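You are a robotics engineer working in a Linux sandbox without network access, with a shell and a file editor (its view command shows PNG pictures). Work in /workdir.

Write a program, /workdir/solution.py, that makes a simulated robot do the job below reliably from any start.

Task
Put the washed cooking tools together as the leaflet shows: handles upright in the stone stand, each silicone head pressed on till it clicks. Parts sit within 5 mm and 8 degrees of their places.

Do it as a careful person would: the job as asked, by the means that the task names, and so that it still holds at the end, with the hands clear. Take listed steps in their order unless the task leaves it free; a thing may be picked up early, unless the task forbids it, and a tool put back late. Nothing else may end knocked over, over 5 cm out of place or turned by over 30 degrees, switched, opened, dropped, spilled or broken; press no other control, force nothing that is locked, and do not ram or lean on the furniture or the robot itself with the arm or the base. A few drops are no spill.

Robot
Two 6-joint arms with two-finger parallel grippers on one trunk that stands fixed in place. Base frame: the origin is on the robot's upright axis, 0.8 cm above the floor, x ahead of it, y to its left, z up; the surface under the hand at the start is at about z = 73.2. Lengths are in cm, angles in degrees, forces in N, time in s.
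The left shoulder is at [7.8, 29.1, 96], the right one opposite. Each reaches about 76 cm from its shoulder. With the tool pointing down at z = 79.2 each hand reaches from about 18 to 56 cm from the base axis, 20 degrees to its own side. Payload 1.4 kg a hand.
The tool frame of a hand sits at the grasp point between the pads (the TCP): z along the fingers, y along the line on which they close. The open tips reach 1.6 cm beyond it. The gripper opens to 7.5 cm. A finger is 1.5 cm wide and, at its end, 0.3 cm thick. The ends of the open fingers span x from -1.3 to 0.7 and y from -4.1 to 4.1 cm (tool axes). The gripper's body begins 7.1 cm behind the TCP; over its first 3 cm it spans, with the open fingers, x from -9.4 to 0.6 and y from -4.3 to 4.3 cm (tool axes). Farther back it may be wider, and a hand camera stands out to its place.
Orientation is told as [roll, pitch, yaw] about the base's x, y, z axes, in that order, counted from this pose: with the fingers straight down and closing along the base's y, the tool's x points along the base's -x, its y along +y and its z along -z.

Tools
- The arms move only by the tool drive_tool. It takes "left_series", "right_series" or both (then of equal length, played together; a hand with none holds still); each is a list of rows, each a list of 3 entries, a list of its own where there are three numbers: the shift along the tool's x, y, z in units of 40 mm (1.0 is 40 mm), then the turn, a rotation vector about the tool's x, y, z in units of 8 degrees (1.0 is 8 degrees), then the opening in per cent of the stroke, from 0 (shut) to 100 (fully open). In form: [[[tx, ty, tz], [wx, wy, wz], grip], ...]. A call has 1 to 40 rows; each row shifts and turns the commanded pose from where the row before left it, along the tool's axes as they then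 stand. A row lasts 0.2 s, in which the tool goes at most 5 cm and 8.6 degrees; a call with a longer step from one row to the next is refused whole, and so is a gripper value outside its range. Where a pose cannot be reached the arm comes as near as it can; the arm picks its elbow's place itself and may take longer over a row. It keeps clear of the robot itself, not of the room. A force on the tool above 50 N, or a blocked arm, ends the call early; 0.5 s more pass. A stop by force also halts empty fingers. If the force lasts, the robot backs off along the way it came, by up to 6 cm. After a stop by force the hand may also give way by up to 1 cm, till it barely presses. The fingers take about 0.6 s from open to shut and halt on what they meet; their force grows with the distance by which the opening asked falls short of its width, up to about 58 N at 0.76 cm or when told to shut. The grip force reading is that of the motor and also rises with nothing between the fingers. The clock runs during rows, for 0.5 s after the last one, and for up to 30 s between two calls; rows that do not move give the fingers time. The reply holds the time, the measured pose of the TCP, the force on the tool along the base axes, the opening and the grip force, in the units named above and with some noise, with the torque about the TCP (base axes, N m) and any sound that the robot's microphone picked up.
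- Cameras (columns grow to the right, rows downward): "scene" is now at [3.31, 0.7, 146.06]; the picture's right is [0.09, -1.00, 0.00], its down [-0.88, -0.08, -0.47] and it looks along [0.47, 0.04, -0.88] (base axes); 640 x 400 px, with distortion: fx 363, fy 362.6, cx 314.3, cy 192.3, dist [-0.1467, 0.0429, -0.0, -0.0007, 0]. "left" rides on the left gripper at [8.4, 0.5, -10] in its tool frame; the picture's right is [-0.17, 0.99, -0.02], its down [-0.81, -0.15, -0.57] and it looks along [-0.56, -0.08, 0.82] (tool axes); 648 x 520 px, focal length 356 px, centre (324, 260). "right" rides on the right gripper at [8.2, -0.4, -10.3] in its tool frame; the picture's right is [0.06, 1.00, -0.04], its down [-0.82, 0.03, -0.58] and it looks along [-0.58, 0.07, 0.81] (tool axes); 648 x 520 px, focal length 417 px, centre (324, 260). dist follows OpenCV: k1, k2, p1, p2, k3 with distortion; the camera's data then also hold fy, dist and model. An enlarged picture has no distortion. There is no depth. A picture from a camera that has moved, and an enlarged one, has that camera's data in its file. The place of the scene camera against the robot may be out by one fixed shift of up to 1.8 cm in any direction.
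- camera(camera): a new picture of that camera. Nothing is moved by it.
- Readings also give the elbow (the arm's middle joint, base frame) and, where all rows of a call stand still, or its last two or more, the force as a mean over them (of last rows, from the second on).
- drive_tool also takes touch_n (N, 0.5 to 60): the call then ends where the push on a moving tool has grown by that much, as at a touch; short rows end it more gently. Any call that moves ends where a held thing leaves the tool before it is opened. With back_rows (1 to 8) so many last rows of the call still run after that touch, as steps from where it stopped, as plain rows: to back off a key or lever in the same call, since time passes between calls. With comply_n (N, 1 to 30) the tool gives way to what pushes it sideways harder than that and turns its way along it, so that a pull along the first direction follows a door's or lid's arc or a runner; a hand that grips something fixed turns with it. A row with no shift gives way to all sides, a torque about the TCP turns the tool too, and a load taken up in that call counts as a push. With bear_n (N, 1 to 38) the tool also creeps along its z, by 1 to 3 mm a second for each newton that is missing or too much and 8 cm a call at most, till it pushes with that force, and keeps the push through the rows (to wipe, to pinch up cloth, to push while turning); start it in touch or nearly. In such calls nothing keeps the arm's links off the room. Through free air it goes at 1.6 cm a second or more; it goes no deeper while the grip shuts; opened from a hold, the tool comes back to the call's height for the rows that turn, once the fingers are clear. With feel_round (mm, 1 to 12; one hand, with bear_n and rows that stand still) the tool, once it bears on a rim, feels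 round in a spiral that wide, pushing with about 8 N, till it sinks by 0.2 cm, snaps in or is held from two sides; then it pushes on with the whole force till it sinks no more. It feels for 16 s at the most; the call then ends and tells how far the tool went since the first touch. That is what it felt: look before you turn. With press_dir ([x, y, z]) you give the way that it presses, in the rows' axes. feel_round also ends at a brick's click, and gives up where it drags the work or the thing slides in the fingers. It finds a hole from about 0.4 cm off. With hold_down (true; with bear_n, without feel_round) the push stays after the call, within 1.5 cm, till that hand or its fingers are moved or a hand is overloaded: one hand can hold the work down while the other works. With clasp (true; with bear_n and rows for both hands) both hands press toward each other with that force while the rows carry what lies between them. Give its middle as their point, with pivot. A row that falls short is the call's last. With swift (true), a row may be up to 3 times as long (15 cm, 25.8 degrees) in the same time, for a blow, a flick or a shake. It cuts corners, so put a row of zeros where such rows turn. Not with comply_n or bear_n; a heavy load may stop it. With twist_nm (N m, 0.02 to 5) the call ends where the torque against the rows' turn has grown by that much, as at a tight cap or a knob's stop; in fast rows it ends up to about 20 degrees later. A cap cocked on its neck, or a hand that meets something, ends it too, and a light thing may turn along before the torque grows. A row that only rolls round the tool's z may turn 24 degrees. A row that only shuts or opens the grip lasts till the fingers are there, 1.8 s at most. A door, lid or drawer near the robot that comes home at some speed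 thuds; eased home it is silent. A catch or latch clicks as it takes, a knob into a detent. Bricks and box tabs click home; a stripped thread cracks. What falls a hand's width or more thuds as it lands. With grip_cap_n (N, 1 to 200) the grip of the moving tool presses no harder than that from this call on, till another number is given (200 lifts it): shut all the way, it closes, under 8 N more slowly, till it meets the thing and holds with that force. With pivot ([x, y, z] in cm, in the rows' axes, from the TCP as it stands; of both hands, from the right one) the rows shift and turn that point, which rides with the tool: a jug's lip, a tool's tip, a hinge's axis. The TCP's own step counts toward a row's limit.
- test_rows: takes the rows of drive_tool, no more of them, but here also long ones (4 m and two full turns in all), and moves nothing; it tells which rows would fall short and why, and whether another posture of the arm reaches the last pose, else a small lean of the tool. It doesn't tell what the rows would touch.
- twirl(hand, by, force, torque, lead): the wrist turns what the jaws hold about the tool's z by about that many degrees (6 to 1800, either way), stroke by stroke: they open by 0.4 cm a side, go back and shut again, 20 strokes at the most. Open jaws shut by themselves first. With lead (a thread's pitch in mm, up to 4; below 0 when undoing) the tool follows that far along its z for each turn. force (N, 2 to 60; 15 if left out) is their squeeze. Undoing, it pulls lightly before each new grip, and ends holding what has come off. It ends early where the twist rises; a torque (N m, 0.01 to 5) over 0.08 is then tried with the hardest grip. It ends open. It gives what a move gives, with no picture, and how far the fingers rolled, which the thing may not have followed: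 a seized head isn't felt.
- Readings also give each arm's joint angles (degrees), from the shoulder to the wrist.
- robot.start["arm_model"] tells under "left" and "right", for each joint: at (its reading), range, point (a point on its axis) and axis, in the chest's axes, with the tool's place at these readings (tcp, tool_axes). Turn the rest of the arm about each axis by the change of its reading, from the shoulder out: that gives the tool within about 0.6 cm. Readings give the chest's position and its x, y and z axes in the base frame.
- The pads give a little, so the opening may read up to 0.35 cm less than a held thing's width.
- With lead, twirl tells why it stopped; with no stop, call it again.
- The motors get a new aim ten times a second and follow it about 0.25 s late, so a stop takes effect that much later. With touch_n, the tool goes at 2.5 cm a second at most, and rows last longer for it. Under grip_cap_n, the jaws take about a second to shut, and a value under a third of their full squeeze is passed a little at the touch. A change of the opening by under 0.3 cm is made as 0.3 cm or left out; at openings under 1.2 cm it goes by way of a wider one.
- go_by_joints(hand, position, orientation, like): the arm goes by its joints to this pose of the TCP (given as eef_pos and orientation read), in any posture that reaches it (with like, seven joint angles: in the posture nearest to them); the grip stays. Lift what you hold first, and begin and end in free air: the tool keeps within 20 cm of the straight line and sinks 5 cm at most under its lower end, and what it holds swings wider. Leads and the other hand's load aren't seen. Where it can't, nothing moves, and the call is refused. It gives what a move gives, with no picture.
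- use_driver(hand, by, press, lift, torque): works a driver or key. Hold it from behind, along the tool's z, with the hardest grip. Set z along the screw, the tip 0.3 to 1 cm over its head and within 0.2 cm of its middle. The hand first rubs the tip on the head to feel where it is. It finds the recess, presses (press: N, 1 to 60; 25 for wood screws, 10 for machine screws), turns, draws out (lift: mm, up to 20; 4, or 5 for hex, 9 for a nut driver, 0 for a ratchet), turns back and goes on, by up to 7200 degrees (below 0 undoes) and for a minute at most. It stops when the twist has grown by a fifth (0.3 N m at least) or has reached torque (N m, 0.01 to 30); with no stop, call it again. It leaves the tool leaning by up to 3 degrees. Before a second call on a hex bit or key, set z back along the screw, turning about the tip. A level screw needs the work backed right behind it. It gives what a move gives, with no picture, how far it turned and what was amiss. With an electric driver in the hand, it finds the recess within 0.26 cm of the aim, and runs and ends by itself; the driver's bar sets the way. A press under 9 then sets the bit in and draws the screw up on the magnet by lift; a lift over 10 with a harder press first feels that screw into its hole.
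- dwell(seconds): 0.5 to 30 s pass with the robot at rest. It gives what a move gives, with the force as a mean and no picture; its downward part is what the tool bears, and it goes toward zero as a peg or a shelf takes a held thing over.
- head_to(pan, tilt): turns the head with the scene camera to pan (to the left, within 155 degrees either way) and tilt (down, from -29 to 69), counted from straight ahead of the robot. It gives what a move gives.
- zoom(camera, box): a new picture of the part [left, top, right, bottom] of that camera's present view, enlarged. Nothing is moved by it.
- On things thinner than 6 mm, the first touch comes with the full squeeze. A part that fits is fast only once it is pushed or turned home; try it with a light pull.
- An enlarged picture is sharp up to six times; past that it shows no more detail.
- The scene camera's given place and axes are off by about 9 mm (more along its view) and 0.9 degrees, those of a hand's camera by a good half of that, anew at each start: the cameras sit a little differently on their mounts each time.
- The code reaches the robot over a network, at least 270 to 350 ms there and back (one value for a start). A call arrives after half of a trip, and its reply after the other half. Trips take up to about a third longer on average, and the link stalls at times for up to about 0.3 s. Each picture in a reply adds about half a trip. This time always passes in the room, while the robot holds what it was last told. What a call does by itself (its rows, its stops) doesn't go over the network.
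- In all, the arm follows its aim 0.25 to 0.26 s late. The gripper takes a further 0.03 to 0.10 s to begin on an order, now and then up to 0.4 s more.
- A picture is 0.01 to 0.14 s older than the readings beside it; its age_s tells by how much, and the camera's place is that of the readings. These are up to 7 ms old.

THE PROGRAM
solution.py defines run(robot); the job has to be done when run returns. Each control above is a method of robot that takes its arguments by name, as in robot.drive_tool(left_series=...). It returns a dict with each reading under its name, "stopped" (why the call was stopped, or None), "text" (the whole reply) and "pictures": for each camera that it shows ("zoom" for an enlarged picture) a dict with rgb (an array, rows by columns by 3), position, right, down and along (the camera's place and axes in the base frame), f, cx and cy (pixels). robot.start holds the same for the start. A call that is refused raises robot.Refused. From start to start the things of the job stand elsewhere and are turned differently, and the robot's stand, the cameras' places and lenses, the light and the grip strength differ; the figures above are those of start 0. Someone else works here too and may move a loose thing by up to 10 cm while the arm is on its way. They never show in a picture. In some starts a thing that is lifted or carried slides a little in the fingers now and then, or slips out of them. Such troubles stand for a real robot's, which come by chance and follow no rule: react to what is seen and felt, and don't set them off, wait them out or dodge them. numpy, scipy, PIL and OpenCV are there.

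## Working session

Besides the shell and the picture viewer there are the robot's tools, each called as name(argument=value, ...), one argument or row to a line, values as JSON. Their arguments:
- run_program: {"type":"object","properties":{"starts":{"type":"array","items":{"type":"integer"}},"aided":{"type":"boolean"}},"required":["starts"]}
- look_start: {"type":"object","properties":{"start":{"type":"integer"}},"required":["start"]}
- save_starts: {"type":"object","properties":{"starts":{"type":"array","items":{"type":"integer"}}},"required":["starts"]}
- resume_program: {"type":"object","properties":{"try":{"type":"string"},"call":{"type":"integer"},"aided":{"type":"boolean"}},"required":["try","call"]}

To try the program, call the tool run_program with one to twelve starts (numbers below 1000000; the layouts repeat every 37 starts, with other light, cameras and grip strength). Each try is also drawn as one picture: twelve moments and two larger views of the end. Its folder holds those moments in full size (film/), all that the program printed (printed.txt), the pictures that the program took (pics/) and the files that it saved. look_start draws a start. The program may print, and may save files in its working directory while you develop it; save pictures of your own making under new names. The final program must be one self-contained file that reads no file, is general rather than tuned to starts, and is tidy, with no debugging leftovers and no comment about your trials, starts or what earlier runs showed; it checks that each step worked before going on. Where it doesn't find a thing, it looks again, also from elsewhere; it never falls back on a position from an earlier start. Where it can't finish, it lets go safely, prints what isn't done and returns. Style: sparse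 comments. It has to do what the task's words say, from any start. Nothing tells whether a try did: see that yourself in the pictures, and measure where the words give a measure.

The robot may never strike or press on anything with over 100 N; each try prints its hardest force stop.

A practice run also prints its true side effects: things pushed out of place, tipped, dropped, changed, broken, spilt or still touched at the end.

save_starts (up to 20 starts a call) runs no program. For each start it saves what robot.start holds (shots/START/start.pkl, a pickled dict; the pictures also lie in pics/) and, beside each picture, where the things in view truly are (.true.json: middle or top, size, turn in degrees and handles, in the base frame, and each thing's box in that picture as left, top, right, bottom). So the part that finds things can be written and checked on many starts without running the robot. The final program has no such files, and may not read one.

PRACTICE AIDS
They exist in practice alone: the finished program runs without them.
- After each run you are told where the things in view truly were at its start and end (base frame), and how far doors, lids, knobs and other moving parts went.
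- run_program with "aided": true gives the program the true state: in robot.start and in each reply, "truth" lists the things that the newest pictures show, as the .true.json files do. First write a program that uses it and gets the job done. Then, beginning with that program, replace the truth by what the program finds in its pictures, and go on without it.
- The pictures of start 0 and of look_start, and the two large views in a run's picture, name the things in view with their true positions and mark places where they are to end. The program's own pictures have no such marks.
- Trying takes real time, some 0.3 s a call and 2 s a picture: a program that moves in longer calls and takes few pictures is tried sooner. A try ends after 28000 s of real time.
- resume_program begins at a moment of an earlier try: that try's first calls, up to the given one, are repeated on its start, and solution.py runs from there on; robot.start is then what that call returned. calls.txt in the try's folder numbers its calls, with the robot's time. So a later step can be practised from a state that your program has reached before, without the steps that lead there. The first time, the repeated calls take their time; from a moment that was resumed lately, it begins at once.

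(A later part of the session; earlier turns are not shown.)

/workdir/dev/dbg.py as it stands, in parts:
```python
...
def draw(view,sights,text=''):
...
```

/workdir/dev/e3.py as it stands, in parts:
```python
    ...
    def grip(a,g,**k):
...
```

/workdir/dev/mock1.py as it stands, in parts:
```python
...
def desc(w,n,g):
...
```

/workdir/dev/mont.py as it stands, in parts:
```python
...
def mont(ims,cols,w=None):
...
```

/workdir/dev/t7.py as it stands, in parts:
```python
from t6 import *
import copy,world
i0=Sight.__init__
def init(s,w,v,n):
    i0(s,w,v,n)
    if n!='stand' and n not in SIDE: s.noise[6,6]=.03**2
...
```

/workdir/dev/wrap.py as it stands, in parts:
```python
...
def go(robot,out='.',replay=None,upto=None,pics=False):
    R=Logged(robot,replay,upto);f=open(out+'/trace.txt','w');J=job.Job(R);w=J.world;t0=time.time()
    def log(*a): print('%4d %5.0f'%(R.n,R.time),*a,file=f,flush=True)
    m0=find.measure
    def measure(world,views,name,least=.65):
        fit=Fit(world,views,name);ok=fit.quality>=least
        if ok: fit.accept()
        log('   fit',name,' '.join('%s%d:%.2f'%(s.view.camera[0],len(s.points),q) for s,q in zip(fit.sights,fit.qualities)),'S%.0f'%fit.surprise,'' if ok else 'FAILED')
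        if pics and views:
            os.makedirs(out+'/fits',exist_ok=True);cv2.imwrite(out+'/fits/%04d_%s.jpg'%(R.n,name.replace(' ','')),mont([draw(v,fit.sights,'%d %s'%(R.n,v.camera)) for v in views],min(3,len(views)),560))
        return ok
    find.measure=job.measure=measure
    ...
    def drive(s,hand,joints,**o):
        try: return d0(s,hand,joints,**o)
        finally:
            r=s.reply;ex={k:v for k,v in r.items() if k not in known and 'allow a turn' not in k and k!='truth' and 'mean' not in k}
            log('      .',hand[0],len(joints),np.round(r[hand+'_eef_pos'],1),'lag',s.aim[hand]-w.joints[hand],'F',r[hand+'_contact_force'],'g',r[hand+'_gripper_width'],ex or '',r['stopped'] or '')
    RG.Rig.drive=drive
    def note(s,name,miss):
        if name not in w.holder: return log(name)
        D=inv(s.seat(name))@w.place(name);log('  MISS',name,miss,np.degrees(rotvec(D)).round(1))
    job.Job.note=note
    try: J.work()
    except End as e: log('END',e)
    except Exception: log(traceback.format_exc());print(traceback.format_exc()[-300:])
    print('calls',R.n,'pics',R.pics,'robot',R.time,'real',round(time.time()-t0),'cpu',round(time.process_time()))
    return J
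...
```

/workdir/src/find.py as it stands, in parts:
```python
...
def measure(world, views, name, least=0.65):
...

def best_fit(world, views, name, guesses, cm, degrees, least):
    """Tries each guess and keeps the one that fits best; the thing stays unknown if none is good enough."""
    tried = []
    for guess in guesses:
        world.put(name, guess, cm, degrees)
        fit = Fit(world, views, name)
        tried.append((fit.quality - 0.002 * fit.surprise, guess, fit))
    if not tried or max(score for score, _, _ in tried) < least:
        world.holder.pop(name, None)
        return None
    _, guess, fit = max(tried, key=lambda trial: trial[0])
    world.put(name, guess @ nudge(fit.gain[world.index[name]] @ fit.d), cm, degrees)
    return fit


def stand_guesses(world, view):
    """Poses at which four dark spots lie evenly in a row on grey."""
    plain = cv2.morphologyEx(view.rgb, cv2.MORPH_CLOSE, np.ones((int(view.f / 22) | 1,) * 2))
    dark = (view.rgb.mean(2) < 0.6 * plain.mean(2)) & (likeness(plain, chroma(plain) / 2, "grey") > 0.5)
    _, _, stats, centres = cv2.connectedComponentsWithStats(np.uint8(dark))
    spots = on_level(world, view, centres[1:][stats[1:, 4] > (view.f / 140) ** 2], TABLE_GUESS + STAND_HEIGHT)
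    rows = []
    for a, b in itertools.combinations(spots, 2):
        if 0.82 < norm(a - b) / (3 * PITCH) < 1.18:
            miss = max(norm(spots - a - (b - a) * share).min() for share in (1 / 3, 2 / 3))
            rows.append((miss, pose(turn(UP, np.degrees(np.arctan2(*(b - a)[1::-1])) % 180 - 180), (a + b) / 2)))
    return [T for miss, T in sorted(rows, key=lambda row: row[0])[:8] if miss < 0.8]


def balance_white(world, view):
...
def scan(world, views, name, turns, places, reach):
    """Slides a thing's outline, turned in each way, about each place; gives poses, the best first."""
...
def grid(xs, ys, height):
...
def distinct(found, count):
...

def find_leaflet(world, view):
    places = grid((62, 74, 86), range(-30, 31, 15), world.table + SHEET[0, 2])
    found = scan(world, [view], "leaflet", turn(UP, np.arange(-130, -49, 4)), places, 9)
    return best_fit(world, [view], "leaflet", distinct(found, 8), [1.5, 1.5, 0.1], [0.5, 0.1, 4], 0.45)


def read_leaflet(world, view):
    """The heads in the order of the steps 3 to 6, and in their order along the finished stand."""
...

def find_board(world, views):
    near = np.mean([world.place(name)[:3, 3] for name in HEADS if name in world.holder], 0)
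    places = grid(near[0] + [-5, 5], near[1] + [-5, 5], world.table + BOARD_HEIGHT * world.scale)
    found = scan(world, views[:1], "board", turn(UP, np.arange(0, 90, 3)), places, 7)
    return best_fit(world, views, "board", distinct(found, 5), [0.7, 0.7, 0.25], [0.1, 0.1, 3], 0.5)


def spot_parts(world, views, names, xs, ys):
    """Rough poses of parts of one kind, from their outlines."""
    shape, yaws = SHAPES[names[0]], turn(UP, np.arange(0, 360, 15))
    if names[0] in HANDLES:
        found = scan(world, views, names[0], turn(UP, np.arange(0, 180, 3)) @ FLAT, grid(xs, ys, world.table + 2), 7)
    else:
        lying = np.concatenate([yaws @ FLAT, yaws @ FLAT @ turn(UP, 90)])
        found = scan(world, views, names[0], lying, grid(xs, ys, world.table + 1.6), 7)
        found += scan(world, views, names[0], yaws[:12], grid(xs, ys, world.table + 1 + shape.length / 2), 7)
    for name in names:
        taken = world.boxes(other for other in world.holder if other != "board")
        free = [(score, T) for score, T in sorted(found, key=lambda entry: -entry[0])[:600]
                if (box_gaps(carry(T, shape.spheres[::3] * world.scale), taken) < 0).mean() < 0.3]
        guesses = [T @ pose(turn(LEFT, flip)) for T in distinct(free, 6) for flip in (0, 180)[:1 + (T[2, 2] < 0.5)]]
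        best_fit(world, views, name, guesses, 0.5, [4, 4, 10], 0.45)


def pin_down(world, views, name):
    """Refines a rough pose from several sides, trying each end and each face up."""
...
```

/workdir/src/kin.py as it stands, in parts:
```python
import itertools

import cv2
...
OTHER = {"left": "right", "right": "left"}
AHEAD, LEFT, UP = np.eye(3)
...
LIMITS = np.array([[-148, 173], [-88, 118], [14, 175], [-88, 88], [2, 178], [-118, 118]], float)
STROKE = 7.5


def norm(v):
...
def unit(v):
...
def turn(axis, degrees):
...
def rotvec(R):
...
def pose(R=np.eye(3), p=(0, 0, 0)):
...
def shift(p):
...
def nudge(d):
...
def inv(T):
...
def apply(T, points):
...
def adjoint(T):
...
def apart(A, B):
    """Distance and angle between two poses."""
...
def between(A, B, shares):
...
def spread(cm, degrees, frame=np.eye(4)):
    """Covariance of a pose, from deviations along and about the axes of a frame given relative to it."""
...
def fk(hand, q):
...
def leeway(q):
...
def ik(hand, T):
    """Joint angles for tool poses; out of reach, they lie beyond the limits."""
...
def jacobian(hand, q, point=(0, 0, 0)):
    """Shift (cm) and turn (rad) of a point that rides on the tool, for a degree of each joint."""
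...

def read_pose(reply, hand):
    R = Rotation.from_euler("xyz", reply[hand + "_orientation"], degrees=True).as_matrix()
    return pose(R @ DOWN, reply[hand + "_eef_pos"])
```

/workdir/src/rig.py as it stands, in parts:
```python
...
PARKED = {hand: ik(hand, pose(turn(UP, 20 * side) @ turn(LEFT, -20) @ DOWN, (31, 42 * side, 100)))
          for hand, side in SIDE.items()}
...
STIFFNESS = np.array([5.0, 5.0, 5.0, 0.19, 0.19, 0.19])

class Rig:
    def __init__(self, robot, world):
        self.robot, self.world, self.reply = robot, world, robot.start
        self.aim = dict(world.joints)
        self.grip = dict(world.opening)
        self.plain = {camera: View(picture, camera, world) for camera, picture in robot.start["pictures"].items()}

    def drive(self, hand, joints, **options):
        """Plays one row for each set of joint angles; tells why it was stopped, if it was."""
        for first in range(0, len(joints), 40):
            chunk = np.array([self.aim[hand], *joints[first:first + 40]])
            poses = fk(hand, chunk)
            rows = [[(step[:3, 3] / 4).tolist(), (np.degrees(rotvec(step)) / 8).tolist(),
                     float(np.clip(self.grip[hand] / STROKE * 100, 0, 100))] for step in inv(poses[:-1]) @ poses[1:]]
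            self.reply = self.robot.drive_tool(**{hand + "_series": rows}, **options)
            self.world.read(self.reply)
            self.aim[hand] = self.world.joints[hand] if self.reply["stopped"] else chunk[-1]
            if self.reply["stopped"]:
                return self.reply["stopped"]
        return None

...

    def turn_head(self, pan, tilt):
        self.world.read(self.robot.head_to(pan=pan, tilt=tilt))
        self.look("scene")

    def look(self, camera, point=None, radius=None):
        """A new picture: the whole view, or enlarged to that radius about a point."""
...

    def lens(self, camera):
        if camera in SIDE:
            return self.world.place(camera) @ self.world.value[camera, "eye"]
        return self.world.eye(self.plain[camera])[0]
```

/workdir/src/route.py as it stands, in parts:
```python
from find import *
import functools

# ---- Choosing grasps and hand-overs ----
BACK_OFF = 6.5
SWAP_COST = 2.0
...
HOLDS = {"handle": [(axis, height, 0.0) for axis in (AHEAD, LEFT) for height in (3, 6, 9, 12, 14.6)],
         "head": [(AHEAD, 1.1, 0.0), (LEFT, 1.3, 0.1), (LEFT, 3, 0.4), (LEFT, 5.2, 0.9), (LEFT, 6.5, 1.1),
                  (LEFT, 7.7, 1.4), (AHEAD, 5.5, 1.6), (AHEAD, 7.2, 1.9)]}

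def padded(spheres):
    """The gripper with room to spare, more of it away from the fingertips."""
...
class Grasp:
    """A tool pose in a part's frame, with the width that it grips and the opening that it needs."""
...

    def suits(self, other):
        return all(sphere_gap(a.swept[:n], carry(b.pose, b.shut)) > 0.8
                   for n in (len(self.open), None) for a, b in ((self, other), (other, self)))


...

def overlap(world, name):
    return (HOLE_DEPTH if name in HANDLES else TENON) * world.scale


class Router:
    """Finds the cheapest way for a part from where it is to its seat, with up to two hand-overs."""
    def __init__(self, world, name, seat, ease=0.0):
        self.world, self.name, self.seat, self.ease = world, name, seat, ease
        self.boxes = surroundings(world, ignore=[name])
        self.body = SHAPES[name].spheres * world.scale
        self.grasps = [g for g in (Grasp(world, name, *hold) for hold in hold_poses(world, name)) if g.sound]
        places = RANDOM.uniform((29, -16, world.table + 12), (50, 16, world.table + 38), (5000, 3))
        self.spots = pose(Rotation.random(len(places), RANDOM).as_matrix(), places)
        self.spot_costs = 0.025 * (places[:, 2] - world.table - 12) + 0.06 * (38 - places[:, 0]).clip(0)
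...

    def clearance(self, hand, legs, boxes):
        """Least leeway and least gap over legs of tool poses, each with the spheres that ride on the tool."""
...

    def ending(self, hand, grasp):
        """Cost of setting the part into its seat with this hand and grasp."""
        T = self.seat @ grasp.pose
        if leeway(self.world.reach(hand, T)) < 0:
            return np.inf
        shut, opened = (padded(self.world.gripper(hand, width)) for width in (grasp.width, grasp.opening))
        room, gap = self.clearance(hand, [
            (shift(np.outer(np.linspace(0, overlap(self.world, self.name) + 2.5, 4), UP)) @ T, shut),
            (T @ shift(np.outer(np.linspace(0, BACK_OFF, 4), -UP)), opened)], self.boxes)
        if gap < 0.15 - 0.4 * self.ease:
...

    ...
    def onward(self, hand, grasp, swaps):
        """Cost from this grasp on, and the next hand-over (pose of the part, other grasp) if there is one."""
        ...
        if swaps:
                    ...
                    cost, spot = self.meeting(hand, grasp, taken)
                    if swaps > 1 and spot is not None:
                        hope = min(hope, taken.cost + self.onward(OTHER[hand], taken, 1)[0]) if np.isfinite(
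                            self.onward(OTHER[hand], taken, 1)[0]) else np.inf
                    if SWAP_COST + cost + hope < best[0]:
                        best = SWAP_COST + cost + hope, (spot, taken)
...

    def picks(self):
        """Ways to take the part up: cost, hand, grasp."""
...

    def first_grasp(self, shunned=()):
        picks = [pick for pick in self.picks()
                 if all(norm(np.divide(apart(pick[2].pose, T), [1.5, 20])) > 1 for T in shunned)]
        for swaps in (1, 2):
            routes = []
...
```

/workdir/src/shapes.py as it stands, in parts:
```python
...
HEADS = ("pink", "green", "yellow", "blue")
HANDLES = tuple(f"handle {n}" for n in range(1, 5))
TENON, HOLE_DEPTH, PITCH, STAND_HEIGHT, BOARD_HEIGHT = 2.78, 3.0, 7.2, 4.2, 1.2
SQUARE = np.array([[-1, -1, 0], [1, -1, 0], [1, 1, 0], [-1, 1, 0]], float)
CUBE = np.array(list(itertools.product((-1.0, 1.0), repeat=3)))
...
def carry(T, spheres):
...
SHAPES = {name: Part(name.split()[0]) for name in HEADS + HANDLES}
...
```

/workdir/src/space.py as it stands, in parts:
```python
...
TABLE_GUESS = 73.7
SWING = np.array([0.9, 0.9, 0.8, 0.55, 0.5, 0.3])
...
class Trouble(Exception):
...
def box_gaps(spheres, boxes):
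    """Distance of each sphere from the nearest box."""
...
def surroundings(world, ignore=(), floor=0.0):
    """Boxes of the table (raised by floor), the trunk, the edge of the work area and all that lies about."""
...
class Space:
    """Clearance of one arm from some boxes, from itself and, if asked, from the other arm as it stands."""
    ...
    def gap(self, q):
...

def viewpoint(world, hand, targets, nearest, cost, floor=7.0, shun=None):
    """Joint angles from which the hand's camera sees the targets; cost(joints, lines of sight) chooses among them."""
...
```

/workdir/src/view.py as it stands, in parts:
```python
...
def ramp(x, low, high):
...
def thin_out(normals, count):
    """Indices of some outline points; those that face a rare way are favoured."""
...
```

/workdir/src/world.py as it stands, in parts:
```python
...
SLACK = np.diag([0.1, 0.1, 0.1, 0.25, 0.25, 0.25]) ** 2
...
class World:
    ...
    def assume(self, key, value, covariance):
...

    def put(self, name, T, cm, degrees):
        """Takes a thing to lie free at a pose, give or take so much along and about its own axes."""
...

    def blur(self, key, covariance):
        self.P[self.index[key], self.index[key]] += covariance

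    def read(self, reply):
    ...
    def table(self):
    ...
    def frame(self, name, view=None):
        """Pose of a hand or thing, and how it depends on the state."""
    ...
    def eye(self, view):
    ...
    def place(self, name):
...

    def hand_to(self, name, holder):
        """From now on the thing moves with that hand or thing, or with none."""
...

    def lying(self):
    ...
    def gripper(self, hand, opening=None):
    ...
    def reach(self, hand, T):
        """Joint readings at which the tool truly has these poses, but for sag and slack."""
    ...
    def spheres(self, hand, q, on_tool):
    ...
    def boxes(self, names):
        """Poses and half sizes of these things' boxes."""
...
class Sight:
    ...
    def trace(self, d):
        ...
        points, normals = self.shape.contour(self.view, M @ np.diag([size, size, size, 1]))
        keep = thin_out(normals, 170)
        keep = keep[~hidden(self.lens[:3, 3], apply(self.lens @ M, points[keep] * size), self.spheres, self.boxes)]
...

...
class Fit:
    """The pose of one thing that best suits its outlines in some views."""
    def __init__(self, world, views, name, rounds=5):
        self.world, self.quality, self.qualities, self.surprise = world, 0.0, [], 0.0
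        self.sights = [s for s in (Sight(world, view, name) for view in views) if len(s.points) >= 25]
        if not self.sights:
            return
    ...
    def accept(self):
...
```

View /workdir/view/a.png

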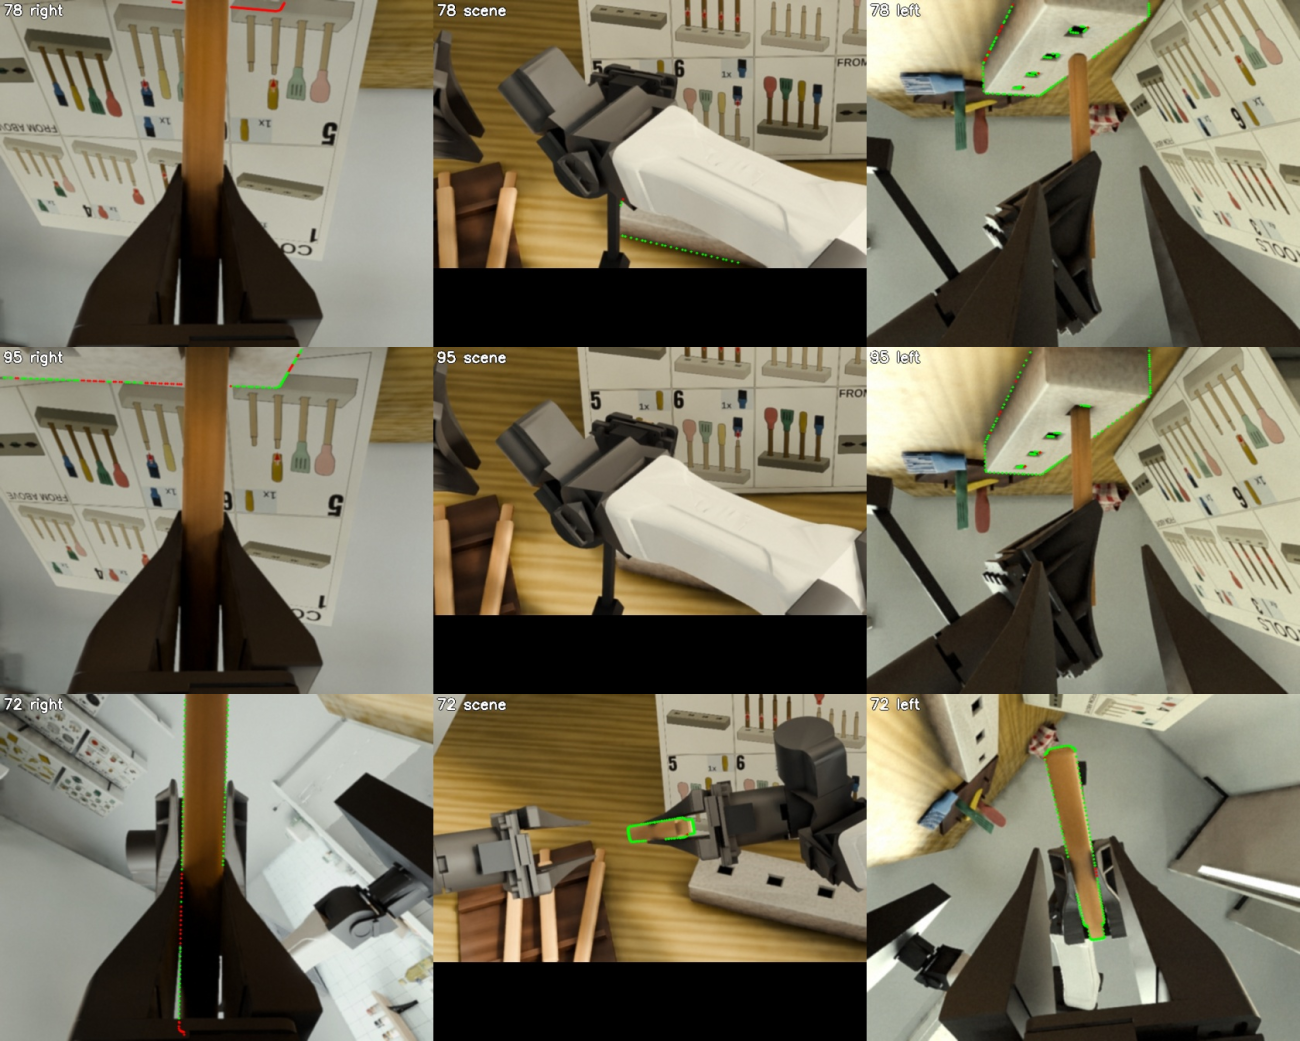

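```bash
cd /workdir && export OMP_NUM_THREADS=1
python - <<'EOF'
import re
def sub(path,a,b):
    s=open(path).read();assert s.count(a)==1,(path,a,s.count(a));open(path,'w').write(s.replace(a,b))
def cut(path,a,b,new):
    s=open(path).read();i=s.index(a);j=s.index(b,i) if b else len(s);open(path,'w').write(s[:i]+new+s[j:])
sub('src/shapes.py','2.78, 3.0, 7.2','2.78, 3.4, 7.2')
sub('src/shapes.py','''for n in range(1, 5))
''','''for n in range(1, 5))
PARTS = HANDLES + HEADS
''')
cut('src/world.py','    def put(','    def blur','''    def put(self, name, T, cm, degrees, holder=None, pivot=np.eye(4)):
        """Takes a thing to be at a pose on its holder, give or take so much along and about the pivot's axes."""
        self.holder[name] = holder
        self.assume(name, T, spread(cm, degrees, pivot))

''')
sub('src/world.py','''    def hand_to(''','''    def doubt(self, name, other, point):
        """The level direction in which a point is least sure between two things, as long as the deviation."""
        J = (adjoint(shift(-point)) @ (self.frame(name)[1] - self.frame(other)[1]))[:2]
        variances, directions = np.linalg.eigh(J @ self.P @ J.T)
        return np.append(directions[:, 1], 0) * np.sqrt(variances[1])

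    def hand_to(''')
sub('src/world.py','keep = thin_out(normals, 170)','keep = thin_out(normals, min(170, len(normals) // 2))')
sub('src/world.py','''len(s.points) >= 25]
''','''len(s.points) >= 20]
        self.count = sum(len(s.points) for s in self.sights)
''')
sub('src/kin.py','''def read_pose(''','''def lead(hand, q, point):
    """How far the aims of the soft joints must be ahead for each newton that a point of the tool pushes down."""
    return -np.degrees(jacobian(hand, q, apply(fk(hand, q), point))[2]) / 100 / STIFFNESS


def read_pose(''')
sub('src/kin.py','''STROKE = 7.5
''','''STIFFNESS = np.array([6.0, 6.0, 6.0, 0.21, 0.21, 0.21])
STROKE = 7.5
''')
cut('src/rig.py','DRAG =','\n\nclass Rig','''FLEX = np.array([0, 0, 0, 0.1, 0.1, 0.1])
''')
cut('src/rig.py','    def drive(','    def turn_head','''    def drive(self, hand, joints):
        """Plays one row for each set of joint angles."""
        for first in range(0, len(joints), 40):
            chunk = np.array([self.aim[hand], *joints[first:first + 40]])
            poses = fk(hand, chunk)
            rows = [[(step[:3, 3] / 4).tolist(), (np.degrees(rotvec(step)) / 8).tolist(),
                     float(np.clip(self.grip[hand] / STROKE * 100, 0, 100))] for step in inv(poses[:-1]) @ poses[1:]]
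            self.reply = self.robot.drive_tool(**{hand + "_series": rows})
            self.world.read(self.reply)
            self.aim[hand] = self.world.joints[hand] if self.reply["stopped"] else chunk[-1]
            if self.reply["stopped"]:
                raise Trouble(f"the {hand} arm was stopped: {self.reply['stopped']}")

    def follow(self, hand, joints, pace=1.0):
        """Goes along a chain of joint angles, easing in and out."""
        fine = np.vstack([np.linspace(a, b, 12) for a, b in zip([self.aim[hand], *joints], joints)])
        poses = fk(hand, fine)
        cm, degrees = apart(poses[:-1], poses[1:])
        run = np.r_[0, np.cumsum(np.max([cm / 3.6, degrees / 7.6, abs(np.diff(fine, axis=0)).max(1) / 9], 0) / pace)]
        for count in itertools.count(1):
            steps = np.minimum(np.arange(count) + 1, count - np.arange(count)).clip(0, 3) / 3
            if steps.sum() >= run[-1]:
                break
        at = np.cumsum(steps) / steps.sum() * run[-1]
        self.drive(hand, np.column_stack([np.interp(at, run, column) for column in fine.T]))

    def travel(self, hand, goal, floor=5.0):
        if abs(goal - self.world.joints[hand]).max() > 2:
            self.follow(hand, Space(self.world, hand, surroundings(self.world, floor=floor)).path(goal)[1:])
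            cm, degrees = apart(fk(hand, goal), fk(hand, self.world.joints[hand]))
            if cm > 0.7 or degrees > 2:
                self.aim[hand] = self.world.joints[hand]

    def park(self, *hands, floor=7.0):
        for hand in hands or sorted(SIDE, key=lambda hand: bool(self.world.held(hand))):
            self.travel(hand, PARKED[hand], floor)
            if not self.world.held(hand):
                self.grip[hand] = STROKE

    def readings(self, hand, poses):
        """Joint readings for true poses near the present one."""
        world = self.world
        return world.reach(hand, poses) + world.joints[hand] - world.reach(hand, world.place(hand))

    def glide(self, hand, goal, pace=0.35):
        """Goes in a straight line to a true pose."""
        here = self.world.place(hand)
        cm, degrees = apart(here, goal)
        joints = self.readings(hand, between(here, goal, np.linspace(0, 1, int(2 * cm + degrees / 2) + 2)))
        if leeway(joints).min() < min(leeway(joints[0]), 0) - 0.5:
            raise Trouble(f"the {hand} arm does not reach")
        self.follow(hand, joints[1:], pace)

    def astray(self, hand, wanted, point):
        """Shift of a point of the tool, and turn, from the present joints to the wanted ones."""
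        now = self.world.joints[hand]
        here, goal = fk(hand, now - FLEX * (self.aim[hand] - now)), fk(hand, wanted)
        return apply(goal, point) - apply(here, point), rotvec(goal @ inv(here))

    def steer(self, hand, wanted, point, down=None, newtons=0.0):
        """One small step toward the wanted joints; or only toward their plumb line, going down or pushing harder."""
        now, (offset, twist) = self.world.joints[hand], self.astray(hand, wanted, point)
        step = 0.75 * np.r_[offset, unit(twist) * max(norm(twist) - np.radians(0.4), 0)]
        if down is not None:
            step[2] = -down
        J = jacobian(hand, now, apply(fk(hand, now), point))
        self.follow(hand, [self.aim[hand] + np.linalg.solve(J, step).clip(-4, 4) + lead(hand, now, point) * newtons], 0.5)

    def settle(self, hand, goal, point=(0, 0, 0), within=0.12):
        self.glide(hand, goal, 0.3)
        wanted = self.readings(hand, goal)
        for _ in range(5):
            if norm(self.astray(hand, wanted, point)[0]) > within:
                self.steer(hand, wanted, point)

    def fingers(self, hand, opening):
        self.grip[hand] = opening
        self.drive(hand, [self.aim[hand]] * 2)

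''')
sub('src/rig.py','''    def lens(''','''    def looks(self, cameras, point, radius):
        return [view for view in (self.look(camera, point, radius) for camera in cameras) if view]

    def lens(''')
cut('src/find.py','def best_fit','def stand_guesses','''def best_fit(world, views, name, guesses, cm, degrees, least):
    """Tries each guess and puts the thing where it fits best, if that is good enough."""
    trial, tried = copy.deepcopy(world), []
    for guess in guesses:
        trial.put(name, guess, cm, degrees)
        fit = Fit(trial, views, name)
        score = fit.quality * ramp(fit.count, -100, 60) - 0.002 * fit.surprise
        if score >= least:
            tried.append((score, guess @ nudge(fit.gain[trial.index[name]] @ fit.d)))
    if tried:
        world.put(name, max(tried, key=lambda entry: entry[0])[1], cm, degrees)
    return bool(tried)


''')
sub('src/kin.py','import itertools\n','import copy\nimport functools\nimport itertools\n')
sub('src/route.py','import functools\n','')
sub('src/route.py','''(LEFT, 1.3, 0.1), (LEFT, 3, 0.4), (LEFT, 5.2, 0.9), (LEFT, 6.5, 1.1),
                  (LEFT, 7.7, 1.4), (AHEAD, 5.5, 1.6), (AHEAD, 7.2, 1.9)]}''','''(LEFT, 1.2, 0.1), (LEFT, 5.7, 0.5), (LEFT, 6.7, 0.5), (LEFT, 7.7, 0.8),
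                  (AHEAD, 5.9, 1.2), (AHEAD, 7.0, 1.4)]}''')
sub('src/route.py','''        self.world, self.name, self.seat, self.ease = world, name, seat, ease
''','''        self.world, self.name, self.ease = world, name, ease
        self.seats = seat @ pose(turn(UP, [0, 180]))
''')
cut('src/route.py','    def ending(','        if leeway(self','''    def ending(self, hand, grasp):
        return min(self.seating(hand, grasp, seat) for seat in self.seats)

    def seating(self, hand, grasp, seat):
        """Cost of setting the part into its seat with this hand and grasp."""
        T = seat @ grasp.pose
        q = self.world.reach(hand, T)
''')
sub('src/route.py','''        if leeway(self.world.reach(hand, T)) < 0:
''','''        if leeway(q) < 0 or self.name in HEADS and leeway(q + (32 - 10 * self.ease) * lead(hand, q, (0, 0, 0))) < 0:
''')
cut('src/route.py','                    if swaps > 1 and spot','                    if SWAP_COST + cost','''                    if swaps > 1 and spot is not None:
                        hope = taken.cost + self.onward(OTHER[hand], taken, 1)[0]
''')
sub('src/route.py','''    def first_grasp(''','''    def resting(self, hand, grasp):
        """A tool pose at which the part is as low as can be over a free piece of the table."""
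        spots = pose(self.spots[:, :3, :3], self.spots[:, :3, 3] * [1, 3, 0] + [8, 0, self.world.table + 0.4])
        spots[:, 2, 3] -= (spots[:, 2, :3] @ SHAPES[self.name].vertices.T).min(1) * self.world.scale
        spots = spots[leeway(self.world.reach(hand, spots @ grasp.pose)) > 10]
        things, opened = self.world.boxes(self.world.lying()), padded(self.world.gripper(hand, grasp.opening))
        for spot in spots[np.argsort(spots[:, 2, 3])]:
            T = spot @ grasp.pose
            way = np.array([T, shift(UP * 6) @ T, T @ shift(-UP * BACK_OFF)])
            if box_gaps(carry(spot, self.body), things).min() > 5 and self.clearance(hand, [(way, opened)], self.boxes)[1] > 0:
                return T
        raise Trouble(f"no room to lay {self.name} down")

    def first_grasp(''')
EOF
cat > src/scout.py <<'EOF'
from route import *

# ---- Keeping track of things ----

TILES = [(46, 2), (43, 40), (43, -34)]
XS, YS = range(26, 75, 12), range(-54, 67, 12)


class Scout:
    def __init__(self, rig):
        self.rig, self.world, self.moved = rig, rig.world, []

    def middle(self, name):
        return self.world.place(name)[:3, 3]

    def tour(self, hand, targets, count, floor=13.0):
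        """Pictures of some points by a hand's camera, from unlike sides and in unlike postures."""
        world, stops = self.world, []

        def cost(q, lines):
            fresh = np.min([norm(unit(lines) - side).clip(0, 0.8) + 0.02 * norm((q - p) * SWING).clip(0, 55)
                            for p, side in stops] + [np.full(len(q), 2.0)], 0)
            way = norm((q - world.joints[hand]) * SWING)
            return 0.04 * norm(lines) + 3 * (unit(lines)[:, 2] + 0.72).clip(0) + 0.013 * way - fresh

        views = []
        for _ in range(count):
            q = viewpoint(world, hand, targets, 24, cost, floor)
            if q is not None:
                self.rig.travel(hand, q, floor)
                stops.append((q, unit(targets.mean(0) - self.rig.lens(hand)[:3, 3])))
                views.append(self.rig.look(hand))
        return views

    def overviews(self):
        """Sets of pictures of the whole table: from the head, from the hands, from the head turned another way."""
        for pan, tilt, ahead in ((4, 53, 0), (-4, 48, 12)):
            self.rig.park(floor=13)
            self.rig.turn_head(pan, tilt)
            yield [self.rig.look("scene", (x + ahead, y, TABLE_GUESS + 2), 20) for x, y in TILES]
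            for hand, side in SIDE.items():
                self.rig.park(floor=13)
                yield [view for y in (8, 36) for view in self.tour(hand, grid([45 + ahead], [side * y], TABLE_GUESS + 8), 1, 20)]

    def find_stand(self):
        world = self.world
        for views in self.overviews():
            if "stand" in world.holder:
                old = world.place("stand")
                places = grid(old[0, 3] + [-6, 6], old[1, 3] + [-6, 6], old[2, 3])
                turns, cm = turn(UP, np.arange(-60, 61, 3)) @ old[:3, :3], [0.8, 0.8, 0.05]
                guesses = distinct(scan(world, views, "stand", turns, places, 8), 6)
            else:
                guesses, cm = [T for view in views for T in stand_guesses(world, view)], 1.5
            if best_fit(world, views, "stand", guesses, cm, [0.05, 0.05, 2], 0.5) and measure(world, views, "stand", 0.5):
                return views
        raise Trouble("the stand is not in sight")

    def find_leaflet(self):
        """Gives a picture that shows the leaflet."""
        for side in (0, 20, -20):
            view = self.rig.look("scene", self.middle("stand") + [27, side, 9], 32)
            if view and spot_leaflet(self.world, view) and measure(self.world, [view], "leaflet", 0.45):
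                return view
        raise Trouble("the leaflet is not in sight")

    def find_parts(self, names):
        world = self.world
        for views in self.overviews():
            for name in names:
                world.holder.pop(name, None)
            for _, alike in itertools.groupby(names, lambda name: SHAPES[name].colour):
                spot_parts(world, views, list(alike), XS, YS)
            rough = [name for name in names if name in world.holder]
            while rough:
                group = [name for name in rough if norm(self.middle(name) - self.middle(rough[0])) < 25]
                rough, points = [name for name in rough if name not in group], np.array([self.middle(n) for n in group])
                hand = "left" if points[:, 1].mean() > 0 else "right"
                self.rig.park(OTHER[hand], floor=13)
                close = views + self.tour(hand, points, 3)
                for name in group:
                    pin_down(world, close, name)
                if "board" not in world.holder and any(name in HEADS for name in group):
                    spot_board(world, close, points.mean(0))
            names = [name for name in names if name not in world.holder]
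            if not names:
                return

    def survey(self):
        """Finds everything, learns the arms' errors on the stand, and gives what the leaflet says."""
        world, rig = self.world, self.rig
        for hand in SIDE:
            measure(world, [rig.plain[hand]], hand, 0.5)
        balance_white(world, self.find_stand()[0])
        plan = read_leaflet(world, self.find_leaflet())
        for hand in SIDE:
            for view in self.tour(hand, apply(world.place("stand"), SHAPES["stand"].holes), 5):
                if measure(world, [view], "stand", 0.55):
                    balance_white(world, view)
            rig.park(hand, floor=13)
        self.find_parts(PARTS)
        return plan

    def catch_up(self):
        """Finds again what was missed at its place."""
        if "stand" in self.moved:
            self.find_stand()
        if "leaflet" in self.moved:
            self.rig.park()
            self.find_leaflet()
        if "board" in self.moved:
            spot_board(self.world, next(self.overviews()), self.middle("board"))
        parts, self.moved = [name for name in PARTS if name in self.moved], []
        if parts:
            self.find_parts(parts)

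    def miss(self, *names):
        self.moved += names
        raise Trouble("not where it was: " + ", ".join(names))

    def loosen(self, name, amount=1.0):
        """Allows for what a thing may have done since it was last seen: slide, rock in its seat or slip in the hand."""
        world = self.world
        if world.holder[name] in SIDE:
            covariance = spread([0.25, 0.02, 0.25], [0.5, 3, 0.5], inv(world.value[name]))
        elif world.holder[name]:
            covariance = spread([0.02, 0.02, 0], 0.7, shift(foot(world, name)))
        else:
            covariance = spread(0.15, 1.5) if name in PARTS else spread([0.2, 0.2, 0], [0, 0, 0.8])
        world.blur(name, covariance * amount ** 2)

    def confirm(self, views, name, amount=0.3, least=0.65):
        """Measures a thing again; false if it should show in the views and does not."""
        for more, needed in ((amount, 0.8), (1.5, 0.75), (4, least)):
            trial = copy.deepcopy(self.world.P)
            self.loosen(name, more)
            fit = Fit(self.world, views, name)
            if fit.quality >= needed:
                fit.accept()
                return True
            self.world.P = trial
            if fit.count < 45:
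                return True
        return False

    def review(self, views, point, radius):
        """Checks the things that lie free near a point."""
        world = self.world
        near = [name for name, holder in world.holder.items()
                if not holder and box_gaps(np.append(point, radius)[None], world.boxes([name]))[0] < 0]
        gone = [name for name in near if not self.confirm(views, name, least=0.55 if name in PARTS else 0.45)]
        if gone:
            self.miss(*gone)

    def watch(self, hand, targets, across, shun=None):
        """Brings a hand's camera to see some points from the side, square to a direction."""
        def cost(q, lines):
            way = norm((q - self.world.joints[hand]) * SWING)
            steep = (-unit(lines)[:, 2] - 0.55).clip(0)
            return 0.035 * norm(lines) + 1.5 * (unit(lines) @ unit(across)) ** 2 + 2.5 * steep + 0.002 * way

        q = viewpoint(self.world, hand, targets, 20, cost, shun=shun)
        if q is not None:
            self.rig.travel(hand, q)

    def check_hold(self, name, amount=1.0, point=None):
        """Measures a part in the hand with all three cameras, and gives their pictures."""
        world, rig = self.world, self.rig
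        hand, point = world.holder[name], self.middle(name) if point is None else point
        views = [rig.look(hand)] + rig.looks(["scene", OTHER[hand]], point, 12)
        if not self.confirm(views, name, amount, 0.7):
            self.search_hand(name)
            raise Trouble(f"{name} has slid in the fingers")
        return views

    def search_hand(self, name):
        world, rig = self.world, self.rig
        hand, held = world.holder[name], world.value[name]
        T, closing = world.place(hand), abs(held[1, :3])
        rig.park(OTHER[hand])
        for across in (T[:3, 2], T[:3, 0]):
            self.watch(OTHER[hand], np.array([self.middle(name), T[:3, 3] + 2 * T[:3, 2]]), across)
            views = [rig.look(hand)] + rig.looks(["scene", OTHER[hand]], T[:3, 3], 16)
            guesses = [T @ pose(turn(LEFT, angle)) @ held @ shift(UP * slide)
                       for angle in range(-90, 91, 15) for slide in (-1.5, 0, 1.5)]
            if best_fit(world, views, name, guesses, 0.7 - 0.5 * closing, 5 + 3 * closing, 0.6):
                measure(world, views, name, 0.55)
                world.hand_to(name, hand)
                return
EOF
cat > src/job.py <<'EOF'
from scout import *

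# ---- The job ----

HOVER = 2.5
SEATED = 0.3
HARDEST_PUSH = {"handle": 8.0, "head": 40.0}
TRIES = 8


class Job:
    def __init__(self, robot):
        self.world = World(robot.start)
        self.rig = Rig(robot, self.world)
        self.scout = Scout(self.rig)
        self.hole, self.done, self.shunned, self.grasp = {}, [], [], None

    def base(self, name):
        return "stand" if name in HANDLES else next(h for h in HANDLES if self.hole[h] == self.hole[name])

    def socket(self, name):
        """The seated part's pose on its base."""
        top = SHAPES["stand"].holes[self.hole[name]] if name in HANDLES else UP * SHAPES[HANDLES[0]].length / 2
        return shift(top * self.world.scale - foot(self.world, name) - UP * overlap(self.world, name))

    def seat(self, name):
        return self.world.place(self.base(name)) @ self.socket(name)

    def offset(self, name):
        """Where the part's lower end is, from its seated place."""
        end = foot(self.world, name)
        return apply(inv(self.seat(name)) @ self.world.place(name), end) - end

    def route(self, name, world=None):
        """Cost, hand and grasp for taking a part up."""
        for ease, shunned in ((0, self.shunned), (1, self.shunned), (1, ())):
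            route = Router(world or self.world, name, self.seat(name), ease).first_grasp(shunned)
            if route:
                return route[0] + 3 * ease, *route[1:]
        return 50.0, None, None

    def actual_grasp(self, name):
        return Grasp(self.world, name, inv(self.world.value[name]), self.grasp.cost)

    def take(self, hand, name, grasp, check):
        """Closes in on a part, checking it on the way, and grips it."""
        world, rig = self.world, self.rig

        def behind(cm):
            return world.place(name) @ grasp.pose @ shift(-UP * cm)

        rig.travel(hand, world.reach(hand, behind(BACK_OFF)))
        rig.grip[hand] = grasp.opening
        for here, there in ((BACK_OFF, 2.5), (2.5, 0)):
            check()
            if apart(world.place(hand), behind(here))[0] > 0.45:
                rig.glide(hand, behind(here))
            rig.settle(hand, behind(there), within=0.12 + 0.1 * there)
        self.shunned.append(grasp.pose)
        rig.fingers(hand, grasp.width + 0.4)
        rig.fingers(hand, 0)
        if not max(grasp.width - 0.8, 0.04) < world.opening[hand] < grasp.width + 0.5:
            self.release(hand, grasp.opening)
            raise Trouble(f"the grip on {name} did not take")
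        world.put(name, inv(grasp.pose), [0.1, 0.05, 0.1], 2, hand, grasp.pose)
        self.grasp = grasp

    def release(self, hand, opening):
        self.rig.fingers(hand, opening)
        self.rig.glide(hand, self.world.place(hand) @ shift(-UP * BACK_OFF))

    def pick(self, name):
        world, rig, scout = self.world, self.rig, self.scout
        middle = scout.middle(name)
        rig.park()
        scout.review(rig.looks(["scene"], middle, 20), middle, 18)
        _, hand, grasp = self.route(name)
        if not grasp:
            raise Trouble(f"no way to take {name} to its seat")
        rig.fingers(hand, grasp.opening)
        self.take(hand, name, grasp, lambda: scout.review([rig.look(hand)] + rig.looks(["scene"], middle, 14), middle, 3))
        rig.glide(hand, shift(UP * 6) @ world.place(hand))
        scout.check_hold(name)

    def pass_on(self, name):
        """Hands the part over if its route asks for that; tells whether it did."""
        world, rig = self.world, self.rig
        giver, given = world.holder[name], self.actual_grasp(name)
        for ease, swaps in itertools.product((0, 1), (1, 2)):
            cost, swap = Router(world, name, self.seat(name), ease).onward(giver, given, swaps)
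            if np.isfinite(cost):
                break
        else:
            self.put_down(name)
            raise Trouble(f"{name} could not be brought to its seat as it was held")
        if swap:
            taker, (spot, taken) = OTHER[giver], swap
            rig.park(taker)
            rig.travel(giver, world.reach(giver, spot @ given.pose))
            rig.fingers(taker, taken.opening)
            self.take(taker, name, taken, lambda: self.scout.check_hold(name))
            self.release(giver, given.opening)
            self.scout.check_hold(name)
        return bool(swap)

    def put_down(self, name):
        world, rig = self.world, self.rig
        hand, grasp = world.holder[name], self.actual_grasp(name)
        rig.park(OTHER[hand])
        T = Router(world, name, self.seat(name)).resting(hand, grasp)
        rig.travel(hand, world.reach(hand, shift(UP * 6) @ T))
        rig.settle(hand, T)
        world.hand_to(name, None)
        self.scout.moved.append(name)
        self.release(hand, grasp.opening)

    def observe(self, name, amount):
        """Measures a held part against its base."""
        entry = apply(self.seat(name), foot(self.world, name) + UP * overlap(self.world, name))
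        views = self.scout.check_hold(name, amount, entry + UP)
        if not self.scout.confirm(views, "stand", amount, 0.5):
            self.scout.miss("stand")
        if name in HEADS:
            self.scout.confirm(views, self.base(name), amount)
        self.note(name)
        return self.offset(name)

    def enter(self, name):
        """Lines the held part up over its seat and leads it a little way in."""
        world, rig, scout = self.world, self.rig, self.scout
        hand, depth, end = world.holder[name], overlap(world, name), foot(world, name)
        rig.park(OTHER[hand])
        scout.review(rig.looks(["scene"], scout.middle("stand") + 5 * AHEAD, 24), self.seat(name)[:3, 3], 25)
        router, grasp = Router(world, name, self.seat(name), 1), self.actual_grasp(name)
        facing = inv(self.seat(name)) @ min(router.seats, key=lambda seat: router.seating(hand, grasp, seat))
        play = 0.16 if name in HANDLES else 0.07

        def above(height):
            return self.seat(name) @ shift(UP * (depth + height)) @ facing @ inv(world.value[name])

        rig.travel(hand, world.reach(hand, above(HOVER)))
        entry = apply(self.seat(name), end + UP * depth)
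        sweep = world.reach(hand, np.array([above(HOVER), above(-depth), above(-depth) @ shift(-UP * BACK_OFF)]))
        shun = world.spheres(hand, sweep, world.gripper(hand)).reshape(-1, 4)
        targets = entry + np.outer([-1.5, 0, 1, 2.5] if name in HEADS else [0.1, 1, 3], UP)
        scout.watch(OTHER[hand], targets, (entry - rig.lens(hand)[:3, 3]) * [1, 1, 0], shun)
        for _ in range(3):
            self.observe(name, 1)
            if not np.isfinite(Router(world, name, self.seat(name), 1.5).seating(hand, self.actual_grasp(name), self.seat(name) @ facing)):
                raise Trouble(f"{name} has slid in the fingers")
            for _ in range(4):
                rig.settle(hand, above(0.5), apply(world.value[name], end), 0.15)
                before = self.offset(name)
                doubt = world.doubt(name, self.base(name), entry)
                if norm(doubt) > 0.6 * play:
                    scout.watch(OTHER[hand], targets, doubt, shun)
                news = self.observe(name, 0.15) - before
                if norm(news) < 2 * play and norm(world.doubt(name, self.base(name), entry)) < 0.6 * play:
                    break
            wanted, point = rig.readings(hand, above(0.2)), apply(world.value[name], end)
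            for _ in range(6):
                if norm(rig.astray(hand, wanted, point)[0] * [1, 1, 0.4]) > play:
                    rig.steer(hand, wanted, point)
            for _ in range(5):
                rig.steer(hand, wanted, point, down=0.22)
            if self.observe(name, 1)[2] < depth - 0.4 and norm(self.offset(name)[:2]) < 0.6:
                return
            rig.glide(hand, shift(UP * 1.5) @ world.place(hand))
        raise Trouble(f"{name} did not go in")

    def press(self, name):
        """Takes an entered part straight down until it is seen to be home, and lets go of it."""
        world, rig, scout = self.world, self.rig, self.scout
        hand, point, left = world.holder[name], apply(world.value[name], foot(world, name)), self.offset(name)[2]
        start, rest = world.joints[hand], world.place(hand)
        hardest = HARDEST_PUSH["handle" if name in HANDLES else "head"]
        try:
            if name in HANDLES:
                rig.glide(hand, shift(UP * (0.1 - left)) @ rest, 0.2)
                self.observe(name, 1)
            for _ in range(int(hardest / 4)):
                if self.offset(name)[2] < SEATED:
                    break
                for _ in range(4):
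                    if rig.reply[hand + "_contact_force"][2] < hardest and norm(rig.astray(hand, start, point)[0][:2]) < 1:
                        rig.steer(hand, start, point, down=0.05, newtons=1.3 if name in HEADS else 0.5)
                world.blur((hand, "slack"), 4 * SLACK)
                scout.confirm([rig.look(hand)] + rig.looks([OTHER[hand]], scout.middle(name), 11), name, 1)
                self.note(name)
        finally:
            self.let_go(name, ik(hand, shift(UP * (self.offset(name)[2] - left)) @ fk(hand, start)))

    def let_go(self, name, unloaded):
        world, rig, scout = self.world, self.rig, self.scout
        hand, base, grasp = world.holder[name], self.base(name), self.actual_grasp(name)
        height = np.clip(self.offset(name)[2], 0, overlap(world, name))
        rig.follow(hand, [unloaded], 0.3)
        world.put(name, self.socket(name) @ shift(UP * height), [0.03, 0.03, 0.25], 0.5, base, shift(foot(world, name)))
        self.release(hand, grasp.opening)
        views = [rig.look(hand)] + rig.looks(["scene", OTHER[hand]], scout.middle(name) - 3 * UP, 14)
        for thing in dict.fromkeys(("stand", base, name)):
            if not scout.confirm(views, thing, 1, 0.5):
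                scout.miss(thing)
        self.note(name)

    def grip_again(self, name):
        """Takes hold of a part that sits short of home."""
        world, rig, scout = self.world, self.rig, self.scout
        router = Router(world, name, self.seat(name), 0.5)
        options = [(router.seating(hand, grasp, router.seats[0]) + 2 * grasp.among(self.shunned), hand, grasp)
                   for hand in SIDE for grasp in router.grasps]
        cost, hand, grasp = min(options, key=lambda option: option[0])
        if not np.isfinite(cost):
            raise Trouble(f"{name} is out of reach")
        rig.park()
        rig.fingers(hand, grasp.opening)
        self.take(hand, name, grasp, lambda: scout.confirm([rig.look(hand)], name) or scout.miss(name))
        scout.watch(OTHER[hand], scout.middle(name) + np.outer([-5, -3, 0], UP), UP)
        self.observe(name, 1)

    def note(self, name):
        pass

    def withdraw(self):
        """Gets the hands out of whatever they were at."""
        world, rig = self.world, self.rig
        for hand in sorted(SIDE, key=lambda hand: bool(world.held(hand))):
            name = world.held(hand)
            if name:
                rig.fingers(hand, 0)
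                if world.opening[hand] < 0.04:
                    del world.holder[name]
                    self.scout.moved.append(name)
            way = way_out(world, hand)
            if way is not None:
                rig.glide(hand, way)

    def assemble(self, name):
        world, self.shunned = self.world, []
        for attempt in range(TRIES):
            try:
                if attempt:
                    self.withdraw()
                self.scout.moved += [name] * (name not in world.holder)
                self.scout.catch_up()
                if name not in world.holder:
                    break
                if world.holder[name] == self.base(name):
                    if self.offset(name)[2] < SEATED:
                        return
                    self.grip_again(name)
                else:
                    if not world.holder[name]:
                        self.pick(name)
                    if all(self.pass_on(name) for _ in range(4)):
                        continue
                    self.enter(name)
                self.press(name)
                if self.offset(name)[2] < SEATED:
                    return
            except Trouble as trouble:
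                print(f"{name}: {trouble}")
        raise Trouble(f"{name} could not be fitted")

    def row_cost(self, steps, row):
        """What it costs to fit the heads in this order along the stand."""
        trial, total = copy.deepcopy(self.world), 0.0
        self.hole.update(zip(row, range(4)))
        for name in steps:
            if name in trial.holder:
                total += self.route(name, trial)[0]
                trial.put(name, self.seat(name), 0.1, 0.1)
        return total

    def work(self):
        world = self.world
        steps, row = self.scout.survey()
        for hole in range(4)[::-1 if world.place("stand")[0, 0] > 0 else 1]:
            loose, self.shunned = [name for name in HANDLES if name not in self.done], []
            self.hole.update(dict.fromkeys(loose, hole))
            name = min(loose, key=lambda name: self.route(name)[0] if name in world.holder else np.inf)
            self.assemble(name)
            self.done.append(name)
        self.shunned = []
        if self.row_cost(steps, row[::-1]) < self.row_cost(steps, row) + 2 * world.place("stand")[1, 0]:
            self.hole.update(zip(row[::-1], range(4)))
        for name in steps:
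            self.assemble(name)
            self.done.append(name)
        self.rig.park()
EOF
python - <<'EOF'
def sub(path,a,b):
    s=open(path).read();assert s.count(a)==1,(path,a,s.count(a));open(path,'w').write(s.replace(a,b))
def cut(path,a,b,new):
    s=open(path).read();i=s.index(a);j=s.index(b,i) if b else len(s);open(path,'w').write(s[:i]+new+s[j:])
open('dev/ed.py','w').write('''def sub(path,a,b):
    path='/workdir/'+path;s=open(path).read();assert s.count(a)==1,(path,a,s.count(a));open(path,'w').write(s.replace(a,b))
def cut(path,a,b,new):
    path='/workdir/'+path;s=open(path).read();i=s.index(a);j=s.index(b,i) if b else len(s);open(path,'w').write(s[:i]+new+s[j:])
''')
sub('src/find.py','def find_leaflet','def spot_leaflet')
cut('src/find.py','def find_board','def spot_parts','''def spot_board(world, views, near):
    places = grid(near[0] + [-6, 6], near[1] + [-6, 6], world.table + BOARD_HEIGHT * world.scale)
    found = scan(world, views[:3], "board", turn(UP, np.arange(0, 90, 3)), places, 7)
    if best_fit(world, views, "board", distinct(found, 5), [0.7, 0.7, 0.1], [0.1, 0.1, 3], 0.5):
        measure(world, views, "board", 0.5)


''')
sub('src/route.py','''def overlap(''','''def foot(world, name):
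    return -UP * SHAPES[name].length / 2 * world.scale


def overlap(''')
sub('src/route.py','''    def suits(''','''    def among(self, poses):
        return any(norm(np.divide(apart(self.pose, T), [1.5, 20])) < 1 for T in poses)

    def suits(''')
cut('src/route.py','        picks = [pick for','        for swaps in (1, 2)','''        picks = [pick for pick in self.picks() if not pick[2].among(shunned)]
''')
sub('src/space.py','''def viewpoint(''','''def way_out(world, hand):
    """The end of a short straight move that gets a hand clear, unless it is clear already."""
    T, space = world.place(hand), Space(world, hand, surroundings(world))
    best = space.gap(world.joints[hand]), None
    if best[0] < 2:
        for way in unit([UP, -T[:3, 2], UP - T[:3, 2]]):
            poses = shift(np.outer(np.linspace(0.5, 6, 12), way)) @ T
            joints = world.reach(hand, poses)
            gaps = space.gap(joints)
            if leeway(joints).min() > 1 and (gaps.mean() + 3 * gaps.min()) / 4 > best[0]:
                best = (gaps.mean() + 3 * gaps.min()) / 4, poses[-1]
    return best[1]


def viewpoint(''')
cut('dev/wrap.py','    m0=find.measure','    d0=RG','''    F0=Fit.__init__;A0=Fit.accept
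    def init(fit,world,views,name,*a):
        F0(fit,world,views,name,*a)
        if world is not w: return
        log('   fit',name,' '.join('%s%d:%.2f'%(s.view.camera[0],len(s.points),q) for s,q in zip(fit.sights,fit.qualities)),'S%.0f'%fit.surprise)
        if pics and fit.sights:
            os.makedirs(out+'/fits',exist_ok=True);cv2.imwrite(out+'/fits/%04d_%s.jpg'%(R.n,name.replace(' ','')),mont([draw(v,fit.sights,'%d %s'%(R.n,v.camera)) for v in views],min(3,len(views)),560))
    Fit.__init__=init
    T0=Trouble.__init__
    Trouble.__init__=lambda s,m:(T0(s,m),log('TROUBLE',m))[0]
    def traced(cls,n):
        g=getattr(cls,n)
        def h(s,*a,**k):
            if n=='take':
                log('TAKE',a[0],a[1],desc(w,a[1],a[2]));r=g(s,*a,**k);log('GRIP width %.2f read %.2f force %.0f'%(a[2].width,w.opening[a[0]],s.rig.reply[a[0]+'_gripper_force']));return r
            if n=='check_hold':
                r=g(s,*a,**k);D=w.value[a[0]]@J.grasp.pose;log('  HOLD',D[:3,3],np.degrees(rotvec(D)).round(1));return r
            log(n.upper(),*[x for x in a if isinstance(x,(str,list,tuple))]);return g(s,*a,**k)
        setattr(cls,n,h)
    for n in ('pick','take','pass_on','enter','put_down','press','let_go','grip_again','withdraw','survey','find_parts','find_stand','search_hand','watch','check_hold'):
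        traced(job.Job if hasattr(job.Job,n) else Scout,n)
''')
cut('dev/wrap.py','    def note(','    job.Job.note','''    def note(s,name):
        D=inv(s.seat(name))@w.place(name);D=D@pose(turn(UP,180*(D[0,0]<0)));log('  MISS',name,s.offset(name),np.degrees(rotvec(D)).round(1),'doubt %.3f'%norm(w.doubt(name,s.base(name),apply(w.place(name),foot(w,name)))))
''')
EOF
ls runs | tail -3
```

```text
013_start1
014_start0
015_start0
```

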